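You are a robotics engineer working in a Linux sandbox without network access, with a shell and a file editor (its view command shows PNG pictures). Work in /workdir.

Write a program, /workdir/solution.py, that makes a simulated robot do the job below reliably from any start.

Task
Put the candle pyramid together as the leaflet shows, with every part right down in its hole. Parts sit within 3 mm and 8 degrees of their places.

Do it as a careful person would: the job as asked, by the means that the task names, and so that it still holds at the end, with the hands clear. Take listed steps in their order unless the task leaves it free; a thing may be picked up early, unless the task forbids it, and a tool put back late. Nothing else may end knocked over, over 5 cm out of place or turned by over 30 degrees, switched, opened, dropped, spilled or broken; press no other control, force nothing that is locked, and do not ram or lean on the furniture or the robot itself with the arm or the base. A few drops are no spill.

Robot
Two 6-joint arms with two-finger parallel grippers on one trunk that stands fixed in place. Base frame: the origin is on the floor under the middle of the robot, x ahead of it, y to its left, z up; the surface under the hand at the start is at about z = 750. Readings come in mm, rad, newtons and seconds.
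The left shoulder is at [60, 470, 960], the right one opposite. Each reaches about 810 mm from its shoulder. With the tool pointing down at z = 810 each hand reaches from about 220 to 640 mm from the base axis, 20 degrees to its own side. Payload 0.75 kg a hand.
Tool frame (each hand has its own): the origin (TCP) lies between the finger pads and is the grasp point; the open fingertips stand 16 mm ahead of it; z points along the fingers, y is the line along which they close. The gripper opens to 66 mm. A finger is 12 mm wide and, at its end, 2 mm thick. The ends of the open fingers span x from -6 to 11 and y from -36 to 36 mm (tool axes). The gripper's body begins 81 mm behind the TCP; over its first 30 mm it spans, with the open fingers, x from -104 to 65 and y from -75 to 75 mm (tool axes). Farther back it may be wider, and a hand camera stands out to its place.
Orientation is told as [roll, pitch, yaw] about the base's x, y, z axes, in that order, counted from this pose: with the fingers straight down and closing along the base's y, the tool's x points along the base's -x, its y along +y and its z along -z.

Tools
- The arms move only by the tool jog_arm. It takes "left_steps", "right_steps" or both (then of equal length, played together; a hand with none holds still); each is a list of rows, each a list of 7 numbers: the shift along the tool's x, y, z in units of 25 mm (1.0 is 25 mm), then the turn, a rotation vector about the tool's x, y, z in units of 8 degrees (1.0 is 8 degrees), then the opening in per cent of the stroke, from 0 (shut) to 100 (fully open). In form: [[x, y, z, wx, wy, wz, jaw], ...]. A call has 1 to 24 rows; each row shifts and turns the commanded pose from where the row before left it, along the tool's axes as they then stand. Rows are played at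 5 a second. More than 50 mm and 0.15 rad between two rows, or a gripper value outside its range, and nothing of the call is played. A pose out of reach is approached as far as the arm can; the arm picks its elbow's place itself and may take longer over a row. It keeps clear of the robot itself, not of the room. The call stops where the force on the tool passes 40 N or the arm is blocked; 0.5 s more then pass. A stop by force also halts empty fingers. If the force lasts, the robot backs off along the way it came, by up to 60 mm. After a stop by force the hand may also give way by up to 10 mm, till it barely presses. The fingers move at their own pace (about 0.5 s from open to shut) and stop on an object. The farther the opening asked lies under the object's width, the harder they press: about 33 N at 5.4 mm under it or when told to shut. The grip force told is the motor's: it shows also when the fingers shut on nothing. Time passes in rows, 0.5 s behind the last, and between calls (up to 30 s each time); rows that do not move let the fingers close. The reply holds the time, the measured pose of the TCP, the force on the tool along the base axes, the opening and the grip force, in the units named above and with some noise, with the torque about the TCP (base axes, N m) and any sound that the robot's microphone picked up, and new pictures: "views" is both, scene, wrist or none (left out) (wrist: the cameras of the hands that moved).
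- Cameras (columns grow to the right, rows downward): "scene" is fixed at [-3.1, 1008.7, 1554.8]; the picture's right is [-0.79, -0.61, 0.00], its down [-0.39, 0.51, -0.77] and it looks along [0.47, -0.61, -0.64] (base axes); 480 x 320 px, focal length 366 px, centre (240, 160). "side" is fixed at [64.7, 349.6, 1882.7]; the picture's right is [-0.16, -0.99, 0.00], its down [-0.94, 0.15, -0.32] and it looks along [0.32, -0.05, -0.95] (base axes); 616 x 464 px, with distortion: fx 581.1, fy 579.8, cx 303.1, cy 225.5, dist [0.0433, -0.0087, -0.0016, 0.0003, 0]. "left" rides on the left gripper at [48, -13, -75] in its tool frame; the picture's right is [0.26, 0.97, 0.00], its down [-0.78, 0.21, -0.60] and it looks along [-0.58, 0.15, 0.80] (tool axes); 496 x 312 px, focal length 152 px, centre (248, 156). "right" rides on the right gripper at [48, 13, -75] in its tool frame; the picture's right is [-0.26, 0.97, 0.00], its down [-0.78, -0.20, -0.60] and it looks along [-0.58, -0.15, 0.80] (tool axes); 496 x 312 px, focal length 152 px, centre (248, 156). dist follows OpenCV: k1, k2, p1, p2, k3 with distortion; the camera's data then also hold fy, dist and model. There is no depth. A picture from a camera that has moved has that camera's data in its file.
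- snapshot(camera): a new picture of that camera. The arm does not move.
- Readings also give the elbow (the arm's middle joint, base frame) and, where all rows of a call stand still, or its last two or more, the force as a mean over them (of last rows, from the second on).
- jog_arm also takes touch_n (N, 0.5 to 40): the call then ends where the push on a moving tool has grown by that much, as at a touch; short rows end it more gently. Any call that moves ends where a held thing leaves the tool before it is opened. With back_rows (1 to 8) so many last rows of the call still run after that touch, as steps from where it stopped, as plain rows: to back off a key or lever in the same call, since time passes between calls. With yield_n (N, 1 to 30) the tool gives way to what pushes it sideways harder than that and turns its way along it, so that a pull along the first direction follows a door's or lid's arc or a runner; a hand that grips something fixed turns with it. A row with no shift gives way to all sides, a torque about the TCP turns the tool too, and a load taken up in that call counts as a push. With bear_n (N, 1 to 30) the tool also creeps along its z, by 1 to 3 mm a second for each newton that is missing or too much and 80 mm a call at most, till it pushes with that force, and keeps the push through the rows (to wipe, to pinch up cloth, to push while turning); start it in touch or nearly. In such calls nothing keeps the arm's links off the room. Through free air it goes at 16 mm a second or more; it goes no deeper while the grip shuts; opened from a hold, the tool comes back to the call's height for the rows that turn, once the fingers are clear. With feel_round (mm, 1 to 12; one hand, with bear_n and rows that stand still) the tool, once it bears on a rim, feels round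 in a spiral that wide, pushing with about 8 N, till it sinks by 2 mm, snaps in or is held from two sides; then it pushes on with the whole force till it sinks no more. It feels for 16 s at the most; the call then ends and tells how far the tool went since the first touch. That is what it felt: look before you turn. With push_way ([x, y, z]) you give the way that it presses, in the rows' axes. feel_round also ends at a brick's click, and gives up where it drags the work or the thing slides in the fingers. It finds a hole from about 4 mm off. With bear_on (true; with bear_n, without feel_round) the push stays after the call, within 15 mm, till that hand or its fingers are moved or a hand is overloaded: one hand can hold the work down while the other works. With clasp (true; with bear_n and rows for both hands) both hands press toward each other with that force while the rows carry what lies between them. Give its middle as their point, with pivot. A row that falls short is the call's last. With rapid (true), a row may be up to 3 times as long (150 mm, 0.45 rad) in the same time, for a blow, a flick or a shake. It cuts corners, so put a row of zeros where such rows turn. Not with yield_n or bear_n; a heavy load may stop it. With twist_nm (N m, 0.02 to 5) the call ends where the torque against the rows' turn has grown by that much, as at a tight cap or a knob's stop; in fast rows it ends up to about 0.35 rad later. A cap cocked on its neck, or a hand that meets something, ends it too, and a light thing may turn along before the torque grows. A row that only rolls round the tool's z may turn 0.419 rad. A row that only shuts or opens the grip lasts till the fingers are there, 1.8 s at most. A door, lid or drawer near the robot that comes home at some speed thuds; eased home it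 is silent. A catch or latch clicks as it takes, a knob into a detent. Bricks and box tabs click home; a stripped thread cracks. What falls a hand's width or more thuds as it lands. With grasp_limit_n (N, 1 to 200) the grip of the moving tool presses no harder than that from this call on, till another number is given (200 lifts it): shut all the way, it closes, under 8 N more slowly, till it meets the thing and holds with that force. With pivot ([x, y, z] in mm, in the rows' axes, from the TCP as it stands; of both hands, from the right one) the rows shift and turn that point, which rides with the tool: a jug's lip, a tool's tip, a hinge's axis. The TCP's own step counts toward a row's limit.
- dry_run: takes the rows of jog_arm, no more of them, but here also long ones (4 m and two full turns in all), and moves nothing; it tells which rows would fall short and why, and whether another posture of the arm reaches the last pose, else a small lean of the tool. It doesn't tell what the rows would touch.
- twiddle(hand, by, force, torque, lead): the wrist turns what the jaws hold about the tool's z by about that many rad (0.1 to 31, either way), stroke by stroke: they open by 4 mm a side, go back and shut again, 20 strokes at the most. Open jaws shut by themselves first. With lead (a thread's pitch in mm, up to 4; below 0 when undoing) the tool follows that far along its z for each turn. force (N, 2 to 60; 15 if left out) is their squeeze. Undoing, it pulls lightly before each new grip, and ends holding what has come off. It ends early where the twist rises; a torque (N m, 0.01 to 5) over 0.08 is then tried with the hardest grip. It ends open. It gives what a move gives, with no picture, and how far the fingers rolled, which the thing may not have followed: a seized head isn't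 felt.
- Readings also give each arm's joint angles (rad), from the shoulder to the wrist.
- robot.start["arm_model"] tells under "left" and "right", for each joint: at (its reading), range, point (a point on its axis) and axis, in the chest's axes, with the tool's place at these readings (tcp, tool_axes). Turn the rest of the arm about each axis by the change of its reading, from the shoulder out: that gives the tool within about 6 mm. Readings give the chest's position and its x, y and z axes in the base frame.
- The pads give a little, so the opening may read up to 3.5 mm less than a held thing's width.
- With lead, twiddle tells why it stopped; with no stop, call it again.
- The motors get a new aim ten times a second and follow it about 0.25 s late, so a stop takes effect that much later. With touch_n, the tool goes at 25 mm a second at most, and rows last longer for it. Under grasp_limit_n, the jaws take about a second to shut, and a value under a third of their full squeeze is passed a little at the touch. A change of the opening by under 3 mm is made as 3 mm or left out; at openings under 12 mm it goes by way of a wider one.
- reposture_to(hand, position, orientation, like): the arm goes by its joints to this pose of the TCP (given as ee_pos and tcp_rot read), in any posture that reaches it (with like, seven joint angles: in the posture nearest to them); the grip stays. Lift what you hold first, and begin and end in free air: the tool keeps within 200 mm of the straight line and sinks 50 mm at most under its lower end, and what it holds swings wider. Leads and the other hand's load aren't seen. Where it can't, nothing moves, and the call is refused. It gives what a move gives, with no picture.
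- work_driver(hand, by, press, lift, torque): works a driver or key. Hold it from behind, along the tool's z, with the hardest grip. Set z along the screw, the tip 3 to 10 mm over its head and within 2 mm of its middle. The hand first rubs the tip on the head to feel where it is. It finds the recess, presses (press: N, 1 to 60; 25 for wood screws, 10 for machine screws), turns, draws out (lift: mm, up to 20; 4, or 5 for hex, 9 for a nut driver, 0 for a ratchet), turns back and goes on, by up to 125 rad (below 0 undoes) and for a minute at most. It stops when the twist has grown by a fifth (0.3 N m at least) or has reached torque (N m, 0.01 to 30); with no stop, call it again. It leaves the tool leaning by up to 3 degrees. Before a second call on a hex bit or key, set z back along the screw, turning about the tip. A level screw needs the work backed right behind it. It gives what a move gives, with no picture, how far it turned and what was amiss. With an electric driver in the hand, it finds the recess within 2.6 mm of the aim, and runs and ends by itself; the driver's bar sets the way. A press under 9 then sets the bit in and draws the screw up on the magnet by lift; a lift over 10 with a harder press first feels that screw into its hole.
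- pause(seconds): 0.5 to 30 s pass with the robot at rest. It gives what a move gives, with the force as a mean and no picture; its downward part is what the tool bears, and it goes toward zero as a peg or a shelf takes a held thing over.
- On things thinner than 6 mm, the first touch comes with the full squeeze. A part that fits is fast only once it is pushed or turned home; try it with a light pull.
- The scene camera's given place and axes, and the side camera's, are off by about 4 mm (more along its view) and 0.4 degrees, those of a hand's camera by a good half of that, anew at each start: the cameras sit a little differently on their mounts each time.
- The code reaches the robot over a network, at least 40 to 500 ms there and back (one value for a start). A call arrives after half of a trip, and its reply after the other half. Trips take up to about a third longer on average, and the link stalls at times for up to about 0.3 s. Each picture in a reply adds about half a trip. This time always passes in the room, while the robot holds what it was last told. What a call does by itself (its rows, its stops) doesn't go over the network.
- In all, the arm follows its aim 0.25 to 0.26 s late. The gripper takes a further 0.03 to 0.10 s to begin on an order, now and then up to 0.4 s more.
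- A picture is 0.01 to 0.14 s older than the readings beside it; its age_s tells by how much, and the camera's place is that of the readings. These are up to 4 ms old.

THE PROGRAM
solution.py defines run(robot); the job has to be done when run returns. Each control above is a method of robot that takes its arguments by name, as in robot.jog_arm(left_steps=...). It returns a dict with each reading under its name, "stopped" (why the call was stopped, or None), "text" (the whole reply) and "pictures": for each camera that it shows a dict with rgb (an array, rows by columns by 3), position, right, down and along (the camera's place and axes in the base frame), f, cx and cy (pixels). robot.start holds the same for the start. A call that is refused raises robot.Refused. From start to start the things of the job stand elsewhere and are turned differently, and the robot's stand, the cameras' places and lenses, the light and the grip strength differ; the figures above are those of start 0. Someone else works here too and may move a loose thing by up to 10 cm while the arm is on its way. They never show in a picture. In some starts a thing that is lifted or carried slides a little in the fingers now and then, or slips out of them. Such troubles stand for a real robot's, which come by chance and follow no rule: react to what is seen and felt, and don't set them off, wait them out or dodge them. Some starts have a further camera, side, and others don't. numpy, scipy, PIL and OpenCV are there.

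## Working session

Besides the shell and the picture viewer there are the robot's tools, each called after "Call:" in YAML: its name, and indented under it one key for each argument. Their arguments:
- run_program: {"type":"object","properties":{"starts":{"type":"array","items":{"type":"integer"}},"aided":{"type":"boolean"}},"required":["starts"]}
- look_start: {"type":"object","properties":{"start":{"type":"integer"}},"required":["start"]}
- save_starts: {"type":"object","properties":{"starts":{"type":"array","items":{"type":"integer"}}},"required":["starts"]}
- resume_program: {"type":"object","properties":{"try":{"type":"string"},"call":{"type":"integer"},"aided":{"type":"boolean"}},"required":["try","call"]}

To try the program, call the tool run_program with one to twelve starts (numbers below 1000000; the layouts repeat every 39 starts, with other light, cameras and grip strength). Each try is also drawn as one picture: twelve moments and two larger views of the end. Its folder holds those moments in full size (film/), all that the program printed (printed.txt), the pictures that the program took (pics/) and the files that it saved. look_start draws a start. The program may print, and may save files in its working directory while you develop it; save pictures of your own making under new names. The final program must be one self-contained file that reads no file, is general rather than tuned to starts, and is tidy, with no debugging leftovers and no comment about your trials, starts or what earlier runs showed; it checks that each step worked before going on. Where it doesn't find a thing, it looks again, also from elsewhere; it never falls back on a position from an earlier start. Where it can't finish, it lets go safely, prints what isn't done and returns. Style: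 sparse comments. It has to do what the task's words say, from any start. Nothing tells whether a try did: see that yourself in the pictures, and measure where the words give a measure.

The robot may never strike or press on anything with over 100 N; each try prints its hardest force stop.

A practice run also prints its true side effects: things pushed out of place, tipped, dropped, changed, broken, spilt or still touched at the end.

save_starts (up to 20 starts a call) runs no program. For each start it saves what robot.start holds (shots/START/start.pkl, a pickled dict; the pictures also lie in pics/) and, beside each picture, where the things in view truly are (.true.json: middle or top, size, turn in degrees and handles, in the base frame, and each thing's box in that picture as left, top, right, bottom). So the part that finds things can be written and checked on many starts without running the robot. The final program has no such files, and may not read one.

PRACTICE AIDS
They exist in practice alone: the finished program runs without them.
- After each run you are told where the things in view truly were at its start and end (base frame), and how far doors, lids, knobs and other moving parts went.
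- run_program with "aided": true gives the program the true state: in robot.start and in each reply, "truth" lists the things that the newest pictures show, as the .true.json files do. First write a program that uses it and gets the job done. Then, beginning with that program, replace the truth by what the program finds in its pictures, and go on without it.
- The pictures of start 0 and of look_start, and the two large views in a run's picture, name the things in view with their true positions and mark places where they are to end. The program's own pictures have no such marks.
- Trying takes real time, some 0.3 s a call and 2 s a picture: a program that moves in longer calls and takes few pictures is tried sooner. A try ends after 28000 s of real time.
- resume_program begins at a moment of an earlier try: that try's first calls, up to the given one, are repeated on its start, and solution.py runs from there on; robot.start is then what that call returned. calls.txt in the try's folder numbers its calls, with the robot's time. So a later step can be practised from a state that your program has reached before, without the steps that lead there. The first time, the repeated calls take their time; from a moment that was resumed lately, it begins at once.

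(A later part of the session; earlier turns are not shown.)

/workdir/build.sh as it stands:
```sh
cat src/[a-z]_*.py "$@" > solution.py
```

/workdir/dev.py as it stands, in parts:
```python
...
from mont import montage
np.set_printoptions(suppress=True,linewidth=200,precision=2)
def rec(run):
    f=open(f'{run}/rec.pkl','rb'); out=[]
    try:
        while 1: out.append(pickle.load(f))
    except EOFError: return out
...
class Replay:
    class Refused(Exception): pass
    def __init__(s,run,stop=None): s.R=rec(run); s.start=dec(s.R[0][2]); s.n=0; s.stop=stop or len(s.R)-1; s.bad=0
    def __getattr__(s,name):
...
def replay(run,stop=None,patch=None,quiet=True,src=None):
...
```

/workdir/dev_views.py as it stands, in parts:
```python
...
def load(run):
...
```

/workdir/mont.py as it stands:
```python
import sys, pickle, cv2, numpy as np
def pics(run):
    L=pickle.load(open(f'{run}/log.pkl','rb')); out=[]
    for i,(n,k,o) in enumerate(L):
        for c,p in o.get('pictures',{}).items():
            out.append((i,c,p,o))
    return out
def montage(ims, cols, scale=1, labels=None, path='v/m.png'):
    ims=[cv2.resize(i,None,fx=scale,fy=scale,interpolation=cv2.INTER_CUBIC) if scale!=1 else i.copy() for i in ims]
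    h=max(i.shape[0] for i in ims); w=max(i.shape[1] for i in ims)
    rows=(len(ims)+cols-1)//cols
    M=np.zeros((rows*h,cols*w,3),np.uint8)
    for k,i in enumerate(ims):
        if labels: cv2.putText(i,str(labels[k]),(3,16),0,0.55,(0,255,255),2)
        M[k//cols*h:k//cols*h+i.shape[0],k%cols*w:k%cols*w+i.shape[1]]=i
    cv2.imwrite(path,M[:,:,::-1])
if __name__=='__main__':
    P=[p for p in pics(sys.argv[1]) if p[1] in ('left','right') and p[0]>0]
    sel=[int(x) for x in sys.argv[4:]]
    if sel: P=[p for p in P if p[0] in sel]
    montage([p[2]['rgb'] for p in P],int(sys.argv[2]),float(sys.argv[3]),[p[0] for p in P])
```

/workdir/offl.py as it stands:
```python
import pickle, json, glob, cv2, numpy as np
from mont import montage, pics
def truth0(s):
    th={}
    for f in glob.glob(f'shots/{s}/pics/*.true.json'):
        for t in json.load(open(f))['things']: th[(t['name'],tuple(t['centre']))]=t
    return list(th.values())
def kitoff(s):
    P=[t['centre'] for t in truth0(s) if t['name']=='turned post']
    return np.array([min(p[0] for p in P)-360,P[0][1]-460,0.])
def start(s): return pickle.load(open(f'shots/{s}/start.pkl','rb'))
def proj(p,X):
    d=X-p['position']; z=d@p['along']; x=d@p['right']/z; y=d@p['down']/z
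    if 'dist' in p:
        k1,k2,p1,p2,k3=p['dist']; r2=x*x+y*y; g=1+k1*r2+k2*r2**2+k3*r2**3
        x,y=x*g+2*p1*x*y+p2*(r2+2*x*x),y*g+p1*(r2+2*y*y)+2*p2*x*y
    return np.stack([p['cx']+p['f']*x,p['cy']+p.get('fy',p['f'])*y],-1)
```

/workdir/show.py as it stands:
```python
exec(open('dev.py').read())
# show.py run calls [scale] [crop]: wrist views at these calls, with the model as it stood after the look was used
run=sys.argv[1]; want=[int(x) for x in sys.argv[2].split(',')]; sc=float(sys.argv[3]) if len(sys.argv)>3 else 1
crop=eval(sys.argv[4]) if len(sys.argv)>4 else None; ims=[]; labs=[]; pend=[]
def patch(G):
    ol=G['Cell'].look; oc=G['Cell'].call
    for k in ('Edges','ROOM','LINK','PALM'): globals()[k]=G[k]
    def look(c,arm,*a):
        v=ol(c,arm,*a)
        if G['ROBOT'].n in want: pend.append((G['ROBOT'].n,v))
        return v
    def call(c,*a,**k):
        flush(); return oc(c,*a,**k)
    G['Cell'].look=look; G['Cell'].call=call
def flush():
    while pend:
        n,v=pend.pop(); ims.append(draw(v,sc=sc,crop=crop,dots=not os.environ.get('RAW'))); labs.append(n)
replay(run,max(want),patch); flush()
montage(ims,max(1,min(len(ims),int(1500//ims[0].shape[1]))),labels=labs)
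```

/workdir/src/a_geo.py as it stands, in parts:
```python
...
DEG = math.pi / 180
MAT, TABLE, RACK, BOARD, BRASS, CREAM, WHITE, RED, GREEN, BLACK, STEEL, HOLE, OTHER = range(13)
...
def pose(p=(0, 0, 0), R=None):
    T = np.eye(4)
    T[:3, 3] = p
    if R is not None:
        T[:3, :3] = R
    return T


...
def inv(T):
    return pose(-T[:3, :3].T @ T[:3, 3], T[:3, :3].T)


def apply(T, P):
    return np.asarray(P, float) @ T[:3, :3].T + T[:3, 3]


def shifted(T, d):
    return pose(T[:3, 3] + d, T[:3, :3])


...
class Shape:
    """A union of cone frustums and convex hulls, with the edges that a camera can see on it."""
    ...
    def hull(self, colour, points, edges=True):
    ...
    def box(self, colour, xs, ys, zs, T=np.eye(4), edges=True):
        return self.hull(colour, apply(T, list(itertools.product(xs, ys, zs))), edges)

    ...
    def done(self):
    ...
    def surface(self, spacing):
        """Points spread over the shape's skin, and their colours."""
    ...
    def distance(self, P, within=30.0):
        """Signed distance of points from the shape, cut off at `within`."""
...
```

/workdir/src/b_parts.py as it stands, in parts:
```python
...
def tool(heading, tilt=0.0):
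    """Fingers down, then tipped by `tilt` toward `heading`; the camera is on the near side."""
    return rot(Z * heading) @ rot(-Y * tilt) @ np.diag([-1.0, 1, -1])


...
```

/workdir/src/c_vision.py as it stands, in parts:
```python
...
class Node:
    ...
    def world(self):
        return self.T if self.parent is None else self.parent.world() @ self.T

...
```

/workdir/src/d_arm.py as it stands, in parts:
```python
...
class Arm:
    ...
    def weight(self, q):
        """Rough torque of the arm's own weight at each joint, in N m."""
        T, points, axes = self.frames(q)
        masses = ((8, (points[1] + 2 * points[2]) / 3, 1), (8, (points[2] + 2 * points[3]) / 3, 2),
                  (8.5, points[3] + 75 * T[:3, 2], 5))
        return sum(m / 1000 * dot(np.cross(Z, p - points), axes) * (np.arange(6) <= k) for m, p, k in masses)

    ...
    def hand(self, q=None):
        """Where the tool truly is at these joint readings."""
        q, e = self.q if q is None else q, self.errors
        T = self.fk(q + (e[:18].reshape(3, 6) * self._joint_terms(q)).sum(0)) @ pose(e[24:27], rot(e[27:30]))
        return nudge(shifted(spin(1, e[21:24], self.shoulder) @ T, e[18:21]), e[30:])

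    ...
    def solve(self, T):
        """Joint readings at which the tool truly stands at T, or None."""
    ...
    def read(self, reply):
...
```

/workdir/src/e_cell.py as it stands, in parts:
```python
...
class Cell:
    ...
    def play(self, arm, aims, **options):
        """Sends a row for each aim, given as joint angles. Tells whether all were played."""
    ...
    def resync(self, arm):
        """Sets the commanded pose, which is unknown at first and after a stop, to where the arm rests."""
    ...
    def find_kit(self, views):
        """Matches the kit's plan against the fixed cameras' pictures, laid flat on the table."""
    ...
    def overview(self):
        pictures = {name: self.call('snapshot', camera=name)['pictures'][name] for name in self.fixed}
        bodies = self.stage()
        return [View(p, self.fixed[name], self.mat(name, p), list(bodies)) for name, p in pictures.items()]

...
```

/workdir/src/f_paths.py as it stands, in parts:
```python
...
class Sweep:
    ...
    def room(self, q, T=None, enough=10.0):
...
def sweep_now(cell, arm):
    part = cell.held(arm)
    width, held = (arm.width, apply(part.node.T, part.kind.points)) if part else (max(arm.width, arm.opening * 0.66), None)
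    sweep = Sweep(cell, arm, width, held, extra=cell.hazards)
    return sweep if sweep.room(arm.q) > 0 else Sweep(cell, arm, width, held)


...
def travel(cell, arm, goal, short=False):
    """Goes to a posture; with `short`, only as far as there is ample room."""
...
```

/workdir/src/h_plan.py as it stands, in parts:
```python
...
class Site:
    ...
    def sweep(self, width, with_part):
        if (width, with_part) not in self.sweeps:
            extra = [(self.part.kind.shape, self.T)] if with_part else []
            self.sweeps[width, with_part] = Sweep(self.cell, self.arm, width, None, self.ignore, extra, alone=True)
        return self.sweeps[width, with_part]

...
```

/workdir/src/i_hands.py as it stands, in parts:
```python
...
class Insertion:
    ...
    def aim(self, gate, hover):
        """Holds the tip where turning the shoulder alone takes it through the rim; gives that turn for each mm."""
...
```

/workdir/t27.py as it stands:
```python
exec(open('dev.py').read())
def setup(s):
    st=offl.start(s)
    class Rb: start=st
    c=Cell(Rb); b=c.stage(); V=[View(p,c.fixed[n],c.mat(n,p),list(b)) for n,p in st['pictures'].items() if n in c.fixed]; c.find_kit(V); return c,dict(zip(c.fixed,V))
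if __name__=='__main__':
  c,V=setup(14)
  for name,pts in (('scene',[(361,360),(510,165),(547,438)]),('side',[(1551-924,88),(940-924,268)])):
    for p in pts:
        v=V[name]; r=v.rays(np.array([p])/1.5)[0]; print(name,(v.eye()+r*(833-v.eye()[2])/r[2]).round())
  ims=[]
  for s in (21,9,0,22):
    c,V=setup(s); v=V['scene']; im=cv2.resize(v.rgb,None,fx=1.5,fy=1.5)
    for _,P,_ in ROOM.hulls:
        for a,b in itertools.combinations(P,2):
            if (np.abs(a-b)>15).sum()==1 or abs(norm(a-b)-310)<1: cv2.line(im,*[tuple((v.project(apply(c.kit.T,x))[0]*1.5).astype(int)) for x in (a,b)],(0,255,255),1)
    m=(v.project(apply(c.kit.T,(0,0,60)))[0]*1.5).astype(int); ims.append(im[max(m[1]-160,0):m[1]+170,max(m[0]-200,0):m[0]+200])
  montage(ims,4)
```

```bash
cd /workdir && cut -c1-130 runs/020_start22/trace.txt | awk '/== take post/{p=1} p' | head -120
```

```text
 128 == take post left at [74,170,5] tilt 1 grasp [0,0,118] 20 tool 19 open 38.2 cost 0 t 231.6
 141 taken w 15.1 inhand [0.2,0.2,0.1,-0,0.3,0] s 0.76
 141 -- leave final [48,-48,3] tool 20 open 38.2 cost 0.02
 144   obs [-2.1,-1.4,32.2] rd 32.19 tilt 0.1 s 0.72
 151   obs [-0.5,-0.6,19.1] rd 19.09 tilt 0.2 s 0.74
 157   obs [1.3,-0.4,20] rd 19.96 tilt 0.3 s 0.73
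 159   pressed [-1.4,0.6,8.6] rd 8.55 tilt 0.5 s 0.76
 161   STUCK [1.7,-1,3.6] F [-0.7,-0.4,1.4]
 162   pressed [-1.5,0.3,4] rd 4.15 tilt 1.3 s 0.75
 165 seated [0,-0,-0] tilt 0.4 s 0.88
 165 == take post left at [-5,170,5] tilt 0 grasp [0,0,118] 20 tool 20 open 38.2 cost 0.01 t 291.9
 179 taken w 15.1 inhand [0.3,0.1,-0.6,-0.1,0.7,0] s 0.78
 179 -- leave final [48,48,3] tool 20 open 38.2 cost 0.03
 182   obs [-1.5,-2.4,29.2] rd 29.23 tilt 0.2 s 0.73
 188   obs [1.4,-0.6,19.5] rd 19.5 tilt 0.4 s 0.71
 190   pressed [-1.3,-0.1,8.9] rd 8.44 tilt 0.7 s 0.73
 192   STUCK [1.2,-0.5,1.6] F [0.1,-0.6,0]
 193   pressed [-1.2,0.2,3.1] rd 2.77 tilt 1.4 s 0.73
 196 seated [-0,0,-0.4] tilt 0.5 s 0.88
 196 == take post left at [-85,170,5] tilt 0 grasp [0,0,118] 20 tool 20 open 38.2 cost 0.01 t 343
 212 taken w 15.1 inhand [-0.1,-0,-0.3,0.3,0.8,-0.1] s 0.79
 212 -- leave final [-48,-48,3] tool 20 open 38.2 cost 0.01
 215   obs [-1.1,-2.6,30.5] rd 30.47 tilt 0.4 s 0.77
 225   obs [-0.1,-1,18.7] rd 18.73 tilt 0.4 s 0.78
 234   obs [4.4,-0.4,21] rd 21.03 tilt 0.8 s 0.77
 243   obs [1.3,-1.1,19.6] rd 19.57 tilt 0.4 s 0.75
 245   pressed [1.4,-2.4,17] rd 17.05 tilt 0.6 s 0.74
 254   obs [1,-0.6,17.8] rd 17.77 tilt 0.3 s 0.79
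 256   pressed [-0.7,0,10.8] rd 10.68 tilt 0.4 s 0.8
 258   sunk [-0.2,-0.1,0.9] F [1,-0.4,0.1]
 261 seated [0,-0.2,1.6] tilt 0.1 s 0.89
 261 == take post left at [-165,170,5] tilt 0 grasp [0,0,118] 20 tool 20 open 38.2 cost 0.02 t 445.8
 277 taken w 15.1 inhand [-0.1,0,-0.4,-0.3,0.4,0.1] s 0.8
 277 -- leave final [-48,48,3] tool 20 open 38.2 cost 0.02
 283   obs [-1,-1.7,30.7] rd 30.68 tilt 0.2 s 0.72
 286   obs [2.5,-0.2,19.7] rd 19.67 tilt 0.8 s 0.74
 293   obs [2.1,-0.6,19.7] rd 19.67 tilt 0.8 s 0.74
 295   pressed [1.7,-0.3,17] rd 16.9 tilt 0.2 s 0.72
 297   obs [0.7,-0.1,18.1] rd 18.15 tilt 0.2 s 0.78
 303   obs [2.4,-0.6,18.7] rd 18.68 tilt 0.3 s 0.79
 312   obs [2.7,-1,19.4] rd 19.42 tilt 0.3 s 0.77
 321   obs [0.1,-0.9,18.3] rd 18.28 tilt 0.2 s 0.79
 323   pressed [-0.8,0.3,10.7] rd 10.92 tilt 0.5 s 0.79
 325   sunk [-0.3,-0.1,0.8] F [-0.5,-0.6,0.2]
 328 seated [-0,-0.1,0.3] tilt 0 s 0.87
 328 == take cross frame left at [26,316,2] tilt 1 grasp [0,0,10] 0 tool 1 open 66 cost 0.5 t 548.1
 345 taken w 45.1 inhand [-0.6,0,-0.8,-0.3,0,-0.2] s 0.93
 345 -- leave final [0,-0,127] tool 0 open 66 cost 0.17
 349   obs [0.2,-1.1,33.2] rd 33.23 tilt 1.3 s 0.86
 353   obs [0.3,-0.3,22.8] rd 22.8 tilt 0.2 s 0.87
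 355   pressed [-0.3,-0,13] rd 12.99 tilt 1.4 s 0.89
 358   STUCK [0.3,0.5,3.2] F [-2,1,0.1]
 359   pressed [0.3,0.4,3.1] rd 3.12 tilt 0.5 s 0.89
 362 NOT SEATED [-0.1,-0.3,2.3] tilt 1.2 s 0.78
 362 == take cross frame left at [-0,-0,129] tilt 1 grasp [0,0,10] 0 tool 1 open 66 cost 0.17 t 607
 376 taken w 45.6 inhand [-0.1,0.1,-0.7,1,-0.1,0.1] s 0.9
 376 -- leave final [0,-0,127] tool 0 open 66 cost 0.17
 379   obs [-0.8,-1,36.5] rd 36.47 tilt 0 s 0.9
 387   obs [0.7,-0.6,22.6] rd 22.64 tilt 0.2 s 0.9
 389   pressed [-0.3,-0.2,14.8] rd 14.78 tilt 0.9 s 0.88
 393   STUCK [-0,0.2,3.5] F [-0.3,0,-0.4]
 394   pressed [1.6,-0.7,3.6] rd 3.52 tilt 0.3 s 0.87
 397 NOT SEATED [-0.1,-0.4,2.4] tilt 1.1 s 0.78
 397 == take cross frame left at [-0,-0,129] tilt 1 grasp [0,0,10] 0 tool 1 open 66 cost 0.17 t 659.9
 411 taken w 45.6 inhand [-0.2,0,-0.5,0.4,-0.6,0.1] s 0.9
 411 -- leave final [0,-0,127] tool 0 open 66 cost 0.17
 414   obs [1.1,-0.9,34.7] rd 34.65 tilt 0.1 s 0.91
 424   obs [0.8,-0.1,22.4] rd 22.4 tilt 0.3 s 0.9
 426   pressed [-0.2,0.3,11.6] rd 11.72 tilt 1 s 0.88
 429   STUCK [2.2,-0,2.9] F [2.1,-1.4,5.3]
 430   pressed [2.1,-0,3.2] rd 2.98 tilt 0.3 s 0.88
 433 seated [-0,-0.7,1.6] tilt 1.3 s 0.77
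 433 == take candle left at [-85,-245,1] tilt 1 grasp [0,0,65] 5 tool 5 open 33.8 cost 0.01 t 713.6
 447 taken w 12.6 inhand [0.5,-0.1,-0.2,0.6,0.2,-0.1] s 0.83
 447 -- leave final [84,-0,19] tool 5 open 26.8 cost 1.3
 451   obs [-0.3,-0.9,25.8] rd 25.83 tilt 0.5 s 0.8
 453   obs [1,-0,14.7] rd 14.66 tilt 0.6 s 0.82
 455   pressed [1.5,-0.1,14.4] rd 14.45 tilt 0.7 s 0.81
 460   obs [1.1,-0.2,14.7] rd 14.66 tilt 0.5 s 0.72
 462   pressed [-1.5,0.3,5.7] rd 6.18 tilt 0.3 s 0.69
 464   sunk [0.5,-0.9,0.9] F [0.5,-1.1,-1.2]
 467 seated [-0.1,-0,-1] tilt 1.9 s 0.8
 467 == take candle left at [-165,-245,0] tilt 0 grasp [0,0,65] 20 tool 20 open 33.8 cost 0.04 t 784.2
 478 taken w 12.6 inhand [0.5,0,0.1,0.2,0,-0.1] s 0.8
 478 -- leave final [0,-85,20] tool 20 open 26.8 cost 0.89
 482   obs [-1.8,-1.2,26.3] rd 26.25 tilt 0.2 s 0.77
 492   obs [0.7,-2,15.9] rd 15.86 tilt 0.7 s 0.81
 497   obs [0.5,-1,15.8] rd 15.8 tilt 0.5 s 0.79
 506   obs [0.7,-1.9,16.5] rd 16.46 tilt 0.7 s 0.84
 515   obs [0.6,-1.8,16.9] rd 16.9 tilt 0.7 s 0.79
 517   pressed [1.1,-2.9,15.9] rd 15.45 tilt 0.8 s 0.81
 527   obs [0.7,-1.6,15.7] rd 15.68 tilt 1 s 0.75
 537   obs [2.5,-3,14.9] rd 14.93 tilt 1 s 0.77
 546   obs [1,-1.7,14.9] rd 14.92 tilt 0.7 s 0.77
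 555   obs [0.2,-1.1,15.2] rd 15.22 tilt 0.7 s 0.76
 557   pressed [-0.6,-1.3,13] rd 12.82 tilt 0.9 s 0.75
 568   obs [0.2,-1.8,14.2] rd 14.17 tilt 0.8 s 0.71 off [0.5,0.9]
 577   obs [-0.6,-1.7,14.5] rd 14.52 tilt 1 s 0.74 off [0.5,0.9]
 587   obs [0,-1.3,13.5] rd 13.51 tilt 0.8 s 0.73 off [0.5,0.9]
 596   obs [1.8,-2,15.3] rd 15.29 tilt 1 s 0.75 off [0.5,0.9]
 598   pressed [1.1,-2.9,12] rd 11.82 tilt 0.9 s 0.78 off [0.5,0.9]
 609   obs [0.3,-1.9,14.3] rd 14.26 tilt 0.8 s 0.75 off [-0.5,-0.9]
 618   obs [0.6,-1.8,15.9] rd 15.9 tilt 0.8 s 0.78 off [-0.5,-0.9]
 627   obs [0.8,-3,15.5] rd 15.51 tilt 1.1 s 0.74 off [-0.5,-0.9]
 637   obs [2.3,-2,14] rd 14.01 tilt 0.9 s 0.74 off [-0.5,-0.9]
 639   pressed [1.4,-2.3,11.8] rd 11.92 tilt 1 s 0.71 off [-0.5,-0.9]
 650   obs [-1.1,-1.8,12.7] rd 12.67 tilt 0.9 s 0.75 off [-0.9,0.5]
 652   obs [1.1,-1.2,14.8] rd 14.81 tilt 0.9 s 0.72 off [-0.9,0.5]
 654   pressed [0.3,-1.4,13] rd 13.08 tilt 0.7 s 0.76 off [-0.9,0.5]
 665   obs [0.4,-2.3,13.6] rd 13.59 tilt 1 s 0.71 off [0.9,-0.5]
 675   obs [1.4,-3,13.7] rd 13.66 tilt 1.1 s 0.7 off [0.9,-0.5]
 685   obs [1.6,-2.4,14.5] rd 14.49 tilt 1.3 s 0.73 off [0.9,-0.5]
 695   obs [2,-4.3,15.9] rd 15.87 tilt 1 s 0.69 off [0.9,-0.5]
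 697   pressed [0.2,-3.7,11.4] rd 10.66 tilt 1 s 0.68 off [0.9,-0.5]
 708   obs [0.7,-1.6,15.2] rd 15.19 tilt 0.8 s 0.71 off [1,1.7]
 717   obs [0.9,-1.7,14.8] rd 14.8 tilt 0.9 s 0.69 off [1,1.7]
 726   obs [1,-1.6,14.8] rd 14.85 tilt 1 s 0.72 off [1,1.7]
 735   obs [1.9,-2.9,14.4] rd 14.36 tilt 1.3 s 0.71 off [1,1.7]
 737   pressed [1.2,-3.2,11.4] rd 10.8 tilt 1.1 s 0.76 off [1,1.7]
 748   obs [1.2,-3.2,15.3] rd 15.3 tilt 1.1 s 0.67 off [-1,-1.7]
```

```bash
cd /workdir && cat t35.py; python show.py runs/020_start22 482,527 1.5
```

```text
exec(open('dev.py').read())
run,a,b=sys.argv[1],int(sys.argv[2]),int(sys.argv[3])
def patch(G):
    C=G['Cell']; op=C.play; os_=C.settle; of=C.follow; st={}
    def settle(c,arm,goal,tol,point=(0,0,0),**k):
        st['g']=goal; st['p']=point; r=os_(c,arm,goal,tol,point,**k); return r
    def follow(c,arm,path,**k):
        st['g']=path[-1]; st['f']=1; r=of(c,arm,path,**k); st['f']=0; return r
    def play(c,arm,aims,**k):
        q0=arm.q.copy(); aims=list(aims); r=op(c,arm,aims,**k); n=G['ROBOT'].n
        if a<=n<=b:
            J=arm.jacobian(st['g'],st.get('p',(0,0,0))); d,u=arm.lags(q0); mid=(d+u)/2
            f=lambda x:' '.join('%5.2f'%v for v in x)
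            OUT.append('%3d %s kick %s | moved %s | left %s | tip %s'%(n,'F' if st.get('f') else 's',f((aims[0 if not st.get('f') else -2]+mid-q0)/DEG),f((arm.q-q0)/DEG),f((st['g']-arm.q)/DEG),' '.join('%4.1f'%v for v in J[:3]@(arm.q-st['g']))))
            st['lag']=((d-u)/2/DEG,mid/DEG); LAG[:]=[st['lag']]
        return r
    C.settle=settle; C.play=play; C.follow=follow
OUT=[]; LAG=[]
replay(run,b+1,patch); print('\n'.join(OUT)); print(LAG)
```

View /workdir/v/m.png

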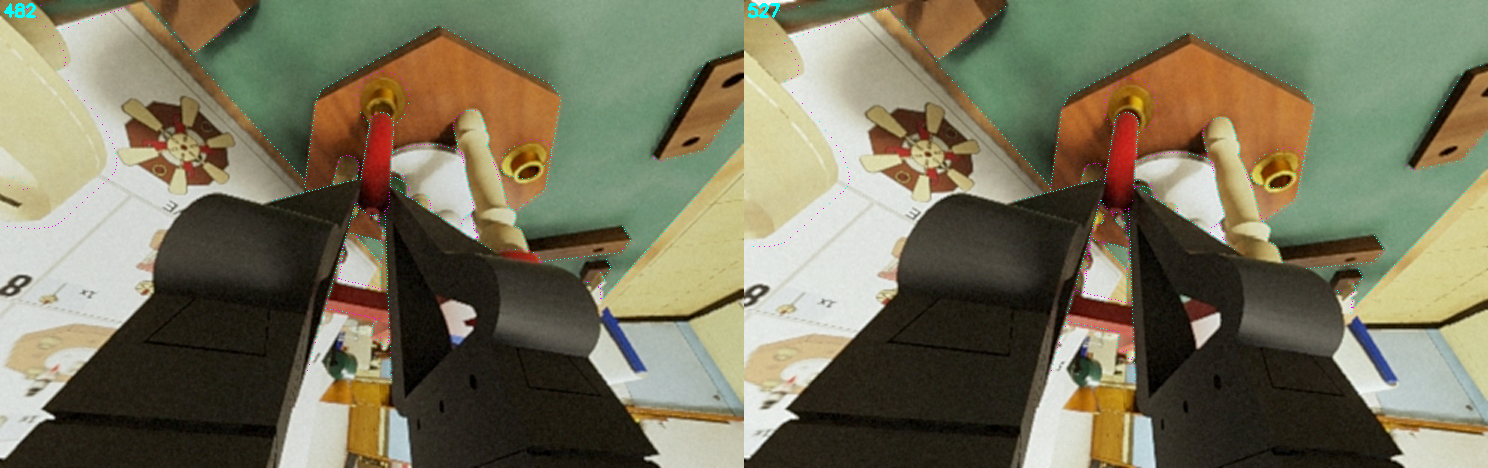

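```bash
cd /workdir && sed -i 's/def settle(c,arm,goal,tol,point=(0,0,0),\*\*k):/def settle(c,arm,goal,tol,point=(0,0,0),*k):/; s/r=os_(c,arm,goal,tol,point,\*\*k)/r=os_(c,arm,goal,tol,point,*k)/' t35.py && python t35.py runs/020_start22 483 506
```

```text
483 F kick  0.43  1.36  1.73  0.38 -2.59 -0.71 | moved  0.24  0.58  0.99  0.03 -2.21 -0.51 | left -0.00 -0.13  0.28  0.24 -0.19 -0.07 | tip -0.0 -0.8 -0.0
484 s kick  0.00  0.00  0.00  0.30  0.29  0.00 | moved -0.00 -0.01 -0.00  0.00  0.00  0.00 | left -0.00 -0.12  0.28  0.24 -0.19 -0.07 | tip -0.2 -1.0  0.1
485 s kick  0.00  0.00  0.00  0.38  0.37  0.00 | moved  0.00 -0.05  0.03 -0.00 -0.00  0.00 | left -0.00 -0.07  0.25  0.25 -0.19 -0.07 | tip -0.3 -1.0  0.4
486 s kick  0.00  0.00  0.00  0.48  0.00  0.00 | moved -0.00 -0.01 -0.00  0.00  0.01  0.00 | left -0.00 -0.06  0.26  0.25 -0.20 -0.07 | tip -0.2 -1.0  0.5
487 s kick  0.00  0.00  0.00  0.56  0.00  0.00 | moved  0.01 -0.02  0.00  0.00  0.12  0.00 | left -0.01 -0.04  0.26  0.24 -0.32 -0.07 | tip -0.6 -0.5  0.6
488 s kick  0.00  0.00  0.00  0.60  0.00  0.00 | moved  0.00 -0.01 -0.04 -0.01  0.09 -0.02 | left -0.01 -0.04  0.30  0.25 -0.41 -0.05 | tip -0.7 -0.4  0.9
489 s kick  0.00  0.00  0.00  0.69 -0.48  0.00 | moved  0.00  0.00 -0.06  0.12 -0.19  0.02 | left -0.01 -0.04  0.36  0.13 -0.22 -0.07 | tip  0.6 -0.9  1.3
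490 s kick  0.00  0.00  0.60  0.00  0.00  0.00 | moved -0.01  0.02 -0.02 -0.31 -0.19  0.09 | left -0.00 -0.06  0.38  0.44 -0.02 -0.17 | tip  0.4 -2.6  1.0
491 s kick  0.00  0.00  0.87  0.54  0.00  0.00 | moved -0.02 -0.15  0.48  0.18 -0.03 -0.00 | left  0.01  0.09 -0.10  0.27  0.00 -0.17 | tip -1.2 -0.7  0.1
493 s kick  0.00  0.00  0.00  0.38  0.00  0.00 | moved -0.00  0.02 -0.09  0.01  0.00  0.00 | left -0.04  0.07 -0.01  0.32  0.17 -0.26 | tip -0.1 -1.3  0.3
494 s kick  0.00 -0.00  0.58  0.45  0.00  0.00 | moved  0.00 -0.00  0.02  0.09  0.22 -0.01 | left -0.04  0.07 -0.03  0.23 -0.04 -0.25 | tip -0.7 -0.2  0.3
495 s kick  0.00  0.00  0.00  0.25 -0.31  0.00 | moved  0.00 -0.00 -0.23 -0.10 -0.19  0.00 | left -0.04  0.07  0.21  0.33  0.15 -0.26 | tip  0.9 -2.0  1.4
496 s kick  0.00  0.00  0.85  0.44  0.00  0.00 | moved -0.02 -0.02  0.38  0.21 -0.01  0.01 | left -0.03  0.10 -0.18  0.12  0.15 -0.26 | tip -0.4 -0.1 -0.2
498 s kick  0.00  0.00  0.00  0.22  0.00 -0.61 | moved -0.01 -0.01 -0.06 -0.08 -0.13 -0.33 | left -0.00  0.08 -0.06  0.20  0.17  0.10 | tip -0.1 -1.1  0.2
499 s kick  0.00  0.00  0.57  0.41  0.00  0.00 | moved  0.01 -0.06  0.17 -0.00  0.12 -0.01 | left -0.01  0.14 -0.22  0.20  0.06  0.10 | tip -1.1 -0.1 -0.1
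500 s kick  0.00  0.00  0.00  0.47 -0.37  0.00 | moved  0.01  0.00 -0.09  0.18 -0.31  0.02 | left -0.02  0.14 -0.13  0.03  0.37  0.08 | tip  1.0 -0.9  0.6
501 s kick  0.00  0.00  0.00  0.00  0.45  0.00 | moved  0.01 -0.01 -0.00 -0.01  0.01 -0.02 | left -0.03  0.14 -0.12  0.04  0.36  0.10 | tip  1.0 -0.8  0.7
502 s kick  0.00  0.00  0.68  0.00  0.00  0.00 | moved -0.01 -0.01  0.12 -0.30 -0.07  0.01 | left -0.02  0.15 -0.24  0.33  0.42  0.09 | tip -0.2 -1.7 -0.1
503 s kick  0.00  0.00  0.00  0.42  0.47  0.00 | moved -0.00 -0.01 -0.01 -0.00  0.16  0.00 | left -0.02  0.16 -0.23  0.33  0.26  0.09 | tip -0.7 -1.2 -0.0
504 s kick  0.00  0.00  0.00  0.51  0.00  0.00 | moved -0.01 -0.05  0.01  0.02  0.10  0.00 | left -0.01  0.21 -0.25  0.31  0.16  0.09 | tip -1.0 -0.9  0.4
505 s kick  0.00  0.00  0.00  0.57  0.00  0.00 | moved  0.01  0.02 -0.09 -0.01  0.01  0.09 | left -0.02  0.19 -0.15  0.33  0.15 -0.00 | tip -0.7 -1.1  0.7
[(array([0.2 , 0.91, 0.45, 0.1 , 0.21, 0.13]), array([-0.03,  1.39,  0.6 ,  0.03,  0.07, -0.  ]))]
```

```bash
cd /workdir && cat > t40.py <<'EOF'
exec(open('dev.py').read())
run=sys.argv[1]; want=[int(x) for x in sys.argv[2].split(',')]
def patch(G):
    ol=G['Cell'].look
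    def look(c,arm,*a):
        v=ol(c,arm,*a)
        if G['ROBOT'].n in want:
            H=arm.node.T; out=[]
            allp=np.vstack([h[1] for h in G['FINGERS'][1].hulls]); hull=G['Shape']().hull(0,allp).done()
            for p in c.parts:
                if p.arm: continue
                P=apply(inv(H)@p.world(),p.kind.shape.surface(1.5)[0])
                for side in (1,-1):
                    Q=P*(1,side,1)-(0,arm.width/2,0)
                    d=G['FINGERS'][1].distance(Q); e=hull.distance(Q)
                    if e.min()<9: out.append('%s side %d: model %.1f at %s, hull %.1f at %s'%(p.kind.name,side,d.min(),Q[d.argmin()].round(),e.min(),Q[e.argmin()].round()))
                d=G['PALM'].distance(P)
                if d.min()<15: out.append('%s palm %.1f at %s'%(p.kind.name,d.min(),P[d.argmin()].round()))
            OUT.append('%d %s'%(G['ROBOT'].n,'\n    '.join(out)))
        return v
    G['Cell'].look=look
OUT=[]; replay(run,max(want),patch); print('\n'.join(OUT))
EOF
python t40.py runs/020_start22 453,462,482,492,497,527,695
```

```text
453 
462 post palm 10.6 at [ 57.   4. -47.]
482 
492 
497 
527 
695 
```

```bash
cd /workdir && cat > x7.py <<'EOF'


PARKS = {'left': (300, 620, 1060), 'right': (300, -520, 1060)}
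LID = Shape().box(OTHER, (-290, 130), (-480, 440), (0, 175), edges=False).done()
def run(robot):
    import pickle
    c = Cell(robot); L, R = c.arms
    c.find_kit(c.overview()); c.look(L); c.look(R)
    K = c.kit.T; c.hazards = [(LID, K)]
    rng = np.random.default_rng(int(K[1, 3])); out = []
    for arm, n in ((L, 40), (R, 14)):
        other = c.other(arm); travel(c, other, other.solve(pose(PARKS[other.side], tool(0))))
        while n:
            p = np.r_[rng.uniform(300, 640), arm.shoulder[1] - np.sign(arm.shoulder[1]) * rng.uniform(-150, 480), rng.uniform(975, 1010)]
            h = math.atan2(*(p - arm.shoulder)[1::-1]) + rng.uniform(-2.4, 2.4) * rng.uniform(0.3, 1)
            q = arm.solve(pose(p, tool(h, rng.uniform(-15, 80) * DEG)))
            if q is None or (q < arm.low + 0.08).any() or (q > arm.high - 0.08).any() or sweep_now(c, arm).room(q, enough=40.0) < 30: continue
            try: travel(c, arm, q)
            except Trouble as e: print(e); continue
            n -= 1; c.resync(arm); a = arm.aim.copy(); row = []
            for s in (1, -1):
                d = s * 2.2 * DEG * np.array([0.5, 1, 0.7, 1, 1, 1])
                c.play(arm, [a - d * 0.5, a - d, a - d, a - d * 0.6, a - d * 0.3, a, a]); row.append(arm.q - a)
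            out.append((arm.side, a, arm.weight(a), *row))
    pickle.dump(out, open('lag.pkl', 'wb'))
EOF
sh build.sh x7.py
```

```text
(no output)
```

Call:
run_program:
  starts: [22,35]
  aided: true

```text
start 22: the program ran to its end; ended at 702 s after 297 calls; force stops 0; side effects: none; picture: runs/021_start22/film.png
truly, at the start (base frame, mm): snow disc middle [355.0, 155.0, 787.0], turned -90.0 degrees; wooden fir middle [380.0, 382.0, 794.0], turned -167.0 degrees; wooden snowman middle [370.0, 302.0, 793.0], turned 32.0 degrees; turned post middle [360.0, 460.0, 838.0], turned -90.0 degrees; pyramid candle middle [360.0, 45.0, 797.0], turned -90.0 degrees; turned post middle [440.0, 460.0, 838.0], turned -90.0 degrees; pyramid candle middle [440.0, 45.0, 797.0], turned -90.0 degrees; turned post middle [520.0, 460.0, 838.0], turned -90.0 degrees; pyramid candle middle [520.0, 45.0, 797.0], turned -90.0 degrees; turned post middle [600.0, 460.0, 838.0], turned -90.0 degrees; pyramid candle middle [600.0, 45.0, 797.0], turned -90.0 degrees; cross frame middle [553.0, 608.0, 767.0], turned 81.0 degrees; hub shaft middle [589.0, 113.0, 848.0], turned -90.0 degrees; wooden vane middle [340.0, 594.0, 777.0], turned 90.0 degrees; wooden vane middle [430.0, 594.0, 777.0], turned 90.0 degrees; wooden vane middle [340.0, -75.0, 777.0], turned -90.0 degrees
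truly, at the end (base frame, mm): snow disc middle [355.0, 155.0, 787.0], turned -90.0 degrees; wooden fir middle [380.0, 382.0, 794.0], turned -167.0 degrees; wooden snowman middle [370.0, 302.0, 793.0], turned 32.0 degrees; turned post middle [360.0, 460.0, 838.0], turned -90.0 degrees; pyramid candle middle [360.0, 45.0, 797.0], turned -90.0 degrees; turned post middle [440.0, 460.0, 838.0], turned -90.0 degrees; pyramid candle middle [440.0, 45.0, 797.0], turned -90.0 degrees; turned post middle [520.0, 460.0, 838.0], turned -90.0 degrees; pyramid candle middle [520.0, 45.0, 797.0], turned -90.0 degrees; turned post middle [600.0, 460.0, 838.0], turned -90.0 degrees; pyramid candle middle [600.0, 45.0, 797.0], turned -90.0 degrees; cross frame middle [553.0, 608.0, 767.0], turned 81.0 degrees; hub shaft middle [589.0, 113.0, 848.0], turned -90.0 degrees; wooden vane middle [340.0, 594.0, 777.0], turned 90.0 degrees; wooden vane middle [430.0, 594.0, 777.0], turned 90.0 degrees; wooden vane middle [340.0, -75.0, 777.0], turned -90.0 degrees

start 35: the program ran to its end; ended at 622 s after 295 calls; force stops 0; side effects: none; picture: runs/021_start35/film.png
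truly, at the start (base frame, mm): snow disc middle [355.0, 105.0, 787.0], turned -90.0 degrees; wooden fir middle [333.0, 330.0, 794.0], turned 24.0 degrees; wooden snowman middle [504.0, 57.0, 793.0], turned 175.0 degrees; turned post middle [360.0, 410.0, 838.0], turned -90.0 degrees; pyramid candle middle [360.0, -5.0, 797.0], turned -90.0 degrees; turned post middle [440.0, 410.0, 838.0], turned -90.0 degrees; pyramid candle middle [440.0, -5.0, 797.0], turned -90.0 degrees; turned post middle [520.0, 410.0, 838.0], turned -90.0 degrees; pyramid candle middle [520.0, -5.0, 797.0], turned -90.0 degrees; turned post middle [600.0, 410.0, 838.0], turned -90.0 degrees; pyramid candle middle [600.0, -5.0, 797.0], turned -90.0 degrees; cross frame middle [611.0, 515.0, 767.0], turned -16.0 degrees; hub shaft middle [589.0, 63.0, 848.0], turned -90.0 degrees; wooden vane middle [340.0, 544.0, 777.0], turned 90.0 degrees; wooden vane middle [430.0, 544.0, 777.0], turned 90.0 degrees; wooden vane middle [340.0, -125.0, 777.0], turned -90.0 degrees
truly, at the end (base frame, mm): snow disc middle [355.0, 105.0, 787.0], turned -90.0 degrees; wooden fir middle [333.0, 330.0, 794.0], turned 24.0 degrees; wooden snowman middle [504.0, 57.0, 793.0], turned 175.0 degrees; turned post middle [360.0, 410.0, 838.0], turned -90.0 degrees; pyramid candle middle [360.0, -5.0, 797.0], turned -90.0 degrees; turned post middle [440.0, 410.0, 838.0], turned -90.0 degrees; pyramid candle middle [440.0, -5.0, 797.0], turned -90.0 degrees; turned post middle [520.0, 410.0, 838.0], turned -90.0 degrees; pyramid candle middle [520.0, -5.0, 797.0], turned -90.0 degrees; turned post middle [600.0, 410.0, 838.0], turned -90.0 degrees; pyramid candle middle [600.0, -5.0, 797.0], turned -90.0 degrees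; cross frame middle [611.0, 515.0, 767.0], turned -16.0 degrees; hub shaft middle [589.0, 63.0, 848.0], turned -90.0 degrees; wooden vane middle [340.0, 544.0, 777.0], turned 90.0 degrees; wooden vane middle [430.0, 544.0, 777.0], turned 90.0 degrees; wooden vane middle [340.0, -125.0, 777.0], turned -90.0 degrees
```

```bash
cd /workdir && cat > t41.py <<'EOF'
exec(open('dev.py').read())
for run in sys.argv[1:]:
  D=pickle.load(open(run+'/lag.pkl','rb'))
  for side in ('left','right'):
    d=[x for x in D if x[0]==side]; A=np.array([x[1] for x in d]); W=np.array([x[2] for x in d]); U=np.array([x[3] for x in d])/DEG; Dn=np.array([x[4] for x in d])/DEG
    mid,hw=(U+Dn)/2,(Dn-U)/2
    print(run,side)
    for j in range(6):
        def reg(y,cols):
            M=np.c_[tuple(cols)]; k=np.linalg.lstsq(M+1e-9*np.random.rand(*M.shape),y,rcond=1e-6)[0]; return k,(y-M@k).std()
        one=np.ones(len(d)); a=reg(mid[:,j],[one,W[:,j]]); b=reg(hw[:,j],[one,np.abs(W[:,j])])
        print(' j%d w %.2f..%.2f mid %s res %.3f (raw %.3f) | hw %s res %.3f'%(j,W[:,j].min(),W[:,j].max(),a[0].round(3),a[1],mid[:,j].std(),b[0].round(3),b[1]))
EOF
sed -i 's/precision=2/precision=3/' dev.py; python t41.py runs/021_start22 runs/021_start35; sed -i 's/precision=3/precision=2/' dev.py
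```

```text
runs/021_start22 left
 j0 w 0.00..0.00 mid [0. 0.] res 0.089 (raw 0.089) | hw [0.248 0.   ] res 0.079
 j1 w 1.82..9.91 mid [-0.075  0.159] res 0.114 (raw 0.311) | hw [0.199 0.067] res 0.087
 j2 w 3.53..4.40 mid [0.28  0.062] res 0.196 (raw 0.196) | hw [-0.24   0.138] res 0.124
 j3 w -0.44..0.46 mid [-0.002  0.827] res 0.106 (raw 0.211) | hw [ 0.115 -0.01 ] res 0.144
 j4 w -0.29..0.39 mid [0.024 0.76 ] res 0.124 (raw 0.174) | hw [ 0.135 -0.258] res 0.110
 j5 w -0.00..0.00 mid [0.022 0.   ] res 0.148 (raw 0.148) | hw [0.2 0. ] res 0.163
runs/021_start22 right
 j0 w 0.00..0.00 mid [0.019 0.   ] res 0.051 (raw 0.051) | hw [0.239 0.   ] res 0.054
 j1 w 3.21..9.61 mid [0.003 0.138] res 0.114 (raw 0.271) | hw [0.089 0.073] res 0.100
 j2 w 3.97..4.30 mid [-1.046  0.398] res 0.149 (raw 0.153) | hw [-3.772  0.978] res 0.270
 j3 w -0.25..0.34 mid [0.004 0.677] res 0.127 (raw 0.163) | hw [0.042 0.43 ] res 0.177
 j4 w -0.02..0.21 mid [ 0.11 -0.19] res 0.116 (raw 0.116) | hw [ 0.109 -0.166] res 0.154
 j5 w -0.00..0.00 mid [-0.063 -0.   ] res 0.071 (raw 0.071) | hw [0.183 0.   ] res 0.186
runs/021_start35 left
 j0 w 0.00..0.00 mid [0.009 0.   ] res 0.143 (raw 0.143) | hw [0.344 0.   ] res 0.088
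 j1 w 2.06..9.47 mid [0.132 0.127] res 0.140 (raw 0.289) | hw [0.306 0.055] res 0.110
 j2 w 3.67..4.60 mid [-1.061  0.387] res 0.233 (raw 0.244) | hw [ 0.475 -0.034] res 0.149
 j3 w -0.50..0.43 mid [-0.026  0.727] res 0.139 (raw 0.201) | hw [0.107 0.037] res 0.101
 j4 w -0.22..0.48 mid [0.032 0.37 ] res 0.157 (raw 0.168) | hw [ 0.126 -0.146] res 0.133
 j5 w -0.00..0.00 mid [0.048 0.   ] res 0.228 (raw 0.228) | hw [0.315 0.   ] res 0.139
runs/021_start35 right
 j0 w 0.00..0.00 mid [0.053 0.   ] res 0.128 (raw 0.128) | hw [0.356 0.   ] res 0.058
 j1 w 2.35..9.26 mid [0.107 0.122] res 0.142 (raw 0.284) | hw [-0.032  0.1  ] res 0.101
 j2 w 3.54..4.30 mid [-1.273  0.469] res 0.214 (raw 0.236) | hw [ 2.491 -0.509] res 0.155
 j3 w -0.49..0.27 mid [-0.043  0.835] res 0.121 (raw 0.219) | hw [0.087 0.082] res 0.094
 j4 w -0.36..0.20 mid [-0.05   0.663] res 0.165 (raw 0.195) | hw [0.124 0.144] res 0.121
 j5 w -0.00..0.00 mid [0.035 0.   ] res 0.158 (raw 0.158) | hw [0.308 0.   ] res 0.127
```

```bash
cd /workdir && cat > t42.py <<'EOF'
exec(open('dev.py').read())
R=rec(sys.argv[1]); seen={}
for n,(name,k,o) in enumerate(R):
    if isinstance(o,dict):
        for t in o.get('truth') or []:
            if n==0 or n>int(sys.argv[2]): seen[(t.get('name'),t.get('id'),n>0)]=t
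for k,t in seen.items(): print(k[2],str(t)[:170])
EOF
python t42.py runs/020_start22 460 | grep -iv "vane" | head -30
```

```text
False {'name': 'snow disc', 'centre': [355.0, 155.0, 787.0], 'size': [102.0, 102.0, 49.0], 'yaw': -90.0, 'tilt': 0, 'foot_top_z': [763.0, 812.0]}
False {'name': 'wooden fir', 'centre': [380.0, 382.0, 794.0], 'size': [27.0, 26.0, 65.0], 'yaw': -167.0, 'tilt': 0, 'foot_top_z': [762.0, 827.0]}
False {'name': 'wooden snowman', 'centre': [370.0, 302.0, 793.0], 'size': [27.0, 26.0, 63.0], 'yaw': 32.0, 'tilt': 0, 'foot_top_z': [762.0, 825.0]}
False {'name': 'turned post', 'centre': [600.0, 460.0, 838.0], 'size': [17.0, 16.0, 143.0], 'yaw': -90.0, 'tilt': 0, 'foot_top_z': [767.0, 910.0]}
False {'name': 'pyramid candle', 'centre': [600.0, 45.0, 797.0], 'size': [14.0, 14.0, 71.0], 'yaw': -90.0, 'tilt': 0, 'foot_top_z': [762.0, 833.0]}
False {'name': 'cross frame', 'centre': [553.0, 608.0, 767.0], 'size': [118.0, 118.0, 11.0], 'yaw': 81.0, 'tilt': 0, 'foot_top_z': [762.0, 773.0]}
False {'name': 'hub shaft', 'centre': [589.0, 113.0, 848.0], 'size': [68.0, 67.0, 173.0], 'yaw': -90.0, 'tilt': 1, 'foot_top_z': [761.0, 936.0]}
True {'name': 'snow disc', 'centre': [526.0, 289.0, 793.0], 'size': [102.0, 102.0, 49.0], 'yaw': -62.0, 'tilt': 0, 'foot_top_z': [769.0, 818.0]}
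True {'name': 'wooden fir', 'centre': [542.0, 259.0, 821.0], 'size': [27.0, 26.0, 65.0], 'yaw': 56.0, 'tilt': 0, 'foot_top_z': [788.0, 853.0]}
True {'name': 'wooden snowman', 'centre': [509.0, 319.0, 820.0], 'size': [27.0, 26.0, 63.0], 'yaw': 44.0, 'tilt': 0, 'foot_top_z': [788.0, 851.0]}
True {'name': 'turned post', 'centre': [574.0, 241.0, 838.0], 'size': [17.0, 16.0, 143.0], 'yaw': -96.0, 'tilt': 0, 'foot_top_z': [767.0, 910.0]}
True {'name': 'pyramid candle', 'centre': [600.0, 45.0, 797.0], 'size': [14.0, 14.0, 71.0], 'yaw': -90.0, 'tilt': 0, 'foot_top_z': [762.0, 833.0]}
True {'name': 'cross frame', 'centre': [526.0, 289.0, 897.0], 'size': [118.0, 118.0, 11.0], 'yaw': 0.0, 'tilt': 0, 'foot_top_z': [892.0, 903.0]}
True {'name': 'hub shaft', 'centre': [589.0, 112.0, 848.0], 'size': [68.0, 67.0, 173.0], 'yaw': -90.0, 'tilt': 2, 'foot_top_z': [760.0, 937.0]}
```

```bash
cd /workdir && tail -3 runs/020_start35/trace.txt && cat > t43.py <<'EOF'
exec(open('dev.py').read())
def patch(G):
    orr=G['route']
    def route(sweep,start,goal):
        try: return orr(sweep,start,goal)
        except G['Trouble']:
            arm=sweep.arm
            print('start',start/DEG,sweep.room(start,enough=40.),'goal',goal/DEG,sweep.room(goal,enough=40.),arm.hand(goal)[:3,3])
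            for h in (10,20,40,80,130):
                q=arm.solve(shifted(arm.hand(goal),Z*h)); print(h,None if q is None else (q/DEG,sweep.room(q,enough=40.)))
            raise
    G['route']=route
replay(sys.argv[1],10**6,patch,quiet=False)
EOF
sed -i 's/s.stop=stop or len(s.R)-1/s.stop=min(stop or 10**6,len(s.R)-1)/' dev.py; python t43.py runs/020_start35
```

```text
 346 seated [0.1,0.2,0.4] tilt 0.3 s 0.83
 346 == take cross frame left at [85,274,0] tilt 2 grasp [0,0,10] 0 tool 2 open 66 cost 1.64 t 475.7
 347 ! take no clear way for the left arm
parts 19
start [-25.1    7.79 107.46   3.36  43.19  -7.64] 32.70647792104227 goal [ 4.32 49.78 56.6   0.63 73.41 19.32] 9.35172960343968 [614.14 509.85 822.66]
10 (array([ 4.32, 49.05, 56.02,  0.63, 74.72, 19.33]), np.float64(9.432577514644919))
20 (array([ 4.31, 48.37, 55.35,  0.63, 76.07, 19.33]), np.float64(9.431927908842198))
40 (array([ 4.31, 47.18, 53.7 ,  0.62, 78.91, 19.34]), np.float64(10.412328413583074))
80 (array([ 4.31, 45.53, 49.05,  0.62, 85.19, 19.37]), np.float64(24.13898828330337))
130 (array([ 4.31, 45.42, 39.71,  0.62, 94.64, 19.41]), np.float64(39.46028965238319))
ended by Trouble('no clear way for the left arm')
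```

```bash
cd /workdir && cat offl.py dev_truth.py | cut -c1-260; cat t29.py | cut -c1-220 | head -40; ls shots | wc -l; ls *.pkl
```

```text
import pickle, json, glob, cv2, numpy as np
from mont import montage, pics
def truth0(s):
    th={}
    for f in glob.glob(f'shots/{s}/pics/*.true.json'):
        for t in json.load(open(f))['things']: th[(t['name'],tuple(t['centre']))]=t
    return list(th.values())
def kitoff(s):
    P=[t['centre'] for t in truth0(s) if t['name']=='turned post']
    return np.array([min(p[0] for p in P)-360,P[0][1]-460,0.])
def start(s): return pickle.load(open(f'shots/{s}/start.pkl','rb'))
def proj(p,X):
    d=X-p['position']; z=d@p['along']; x=d@p['right']/z; y=d@p['down']/z
    if 'dist' in p:
        k1,k2,p1,p2,k3=p['dist']; r2=x*x+y*y; g=1+k1*r2+k2*r2**2+k3*r2**3
        x,y=x*g+2*p1*x*y+p2*(r2+2*x*x),y*g+p1*(r2+2*y*y)+2*p2*x*y
    return np.stack([p['cx']+p['f']*x,p['cy']+p.get('fy',p['f'])*y],-1)


def truth_parts(cell, truth):
    th = truth if isinstance(truth, list) else truth['things']
    P = [t['centre'] for t in th if t['name'] == 'turned post']
    K = cell.kit.T @ inv(pose((min(p[0] for p in P) + 165, P[0][1] - 170, 762)))
    for t in th:
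        kind = next(k for k in (DISC, FIR, SNOWMAN, POST, CROSS, CANDLE, HUB, VANE) if k.name in t['name'])
        T = pose([*t['centre'][:2], t['foot_top_z'][0]], rot(Z * t['yaw'] * DEG))
        if kind is VANE: T = pose(t['centre'], rot(Z * t['yaw'] * DEG) @ rot(Y * 4 * DEG)) @ pose((-50, 0, -3))
        cell.parts.append(Part(kind, K @ T, spread(1, 1)))
exec(open('t27.py').read().split("if __name__")[0])
c,V=setup(37); placed={}
for base in ((525,340),(525,290),(525,240),(505,250),(545,240),(575,240),(535,165),(505,185),(575,140)):
  c.kit.T=c.room.T=K=pose((*base,762)); c.parts=[]
  for kind in (DISC,POST,CROSS):
    for seat in seats_of(c,kind,placed): c.parts.append(Part(kind,seat.world(),None))
  out=[]
  for k in (0,3):
   for drop in (0,6):
    S=shifted(seats_of(c,CANDLE,placed)[k].world(),Z*drop); sw=Sweep(c,c.left,22,alone=True); best=(-99,)
    for h in (59,65):
      for t in range(-50,51,5):
        g=Grasp((0,0,h),0,t,14,0)
        for a in np.arange(36)*10*DEG:
            H=S@spin(a)@g.T; q=c.left.ik(H); q2=c.left.ik(shifted(H,Z*(20-drop)))
            if q is None or q2 is None or q2[2]<0.22 or (q<c.left.low).any() or (q>c.left.high).any(): continue
            r=sw.room(q,H,15)
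            if r>best[0]: r=min(r,sw.room(q2,shifted(H,Z*(20-drop)),15)); best=max(best,(round(r,1),h,t,round(a/DEG),round(q2[2],2)))
    out.append(tuple(map(float,best)))
  print(base,round(norm(apply(K,(84.5,0,0))[:2]-(60,470))),*out)
39ls: cannot access '*.pkl': No such file or directory
```

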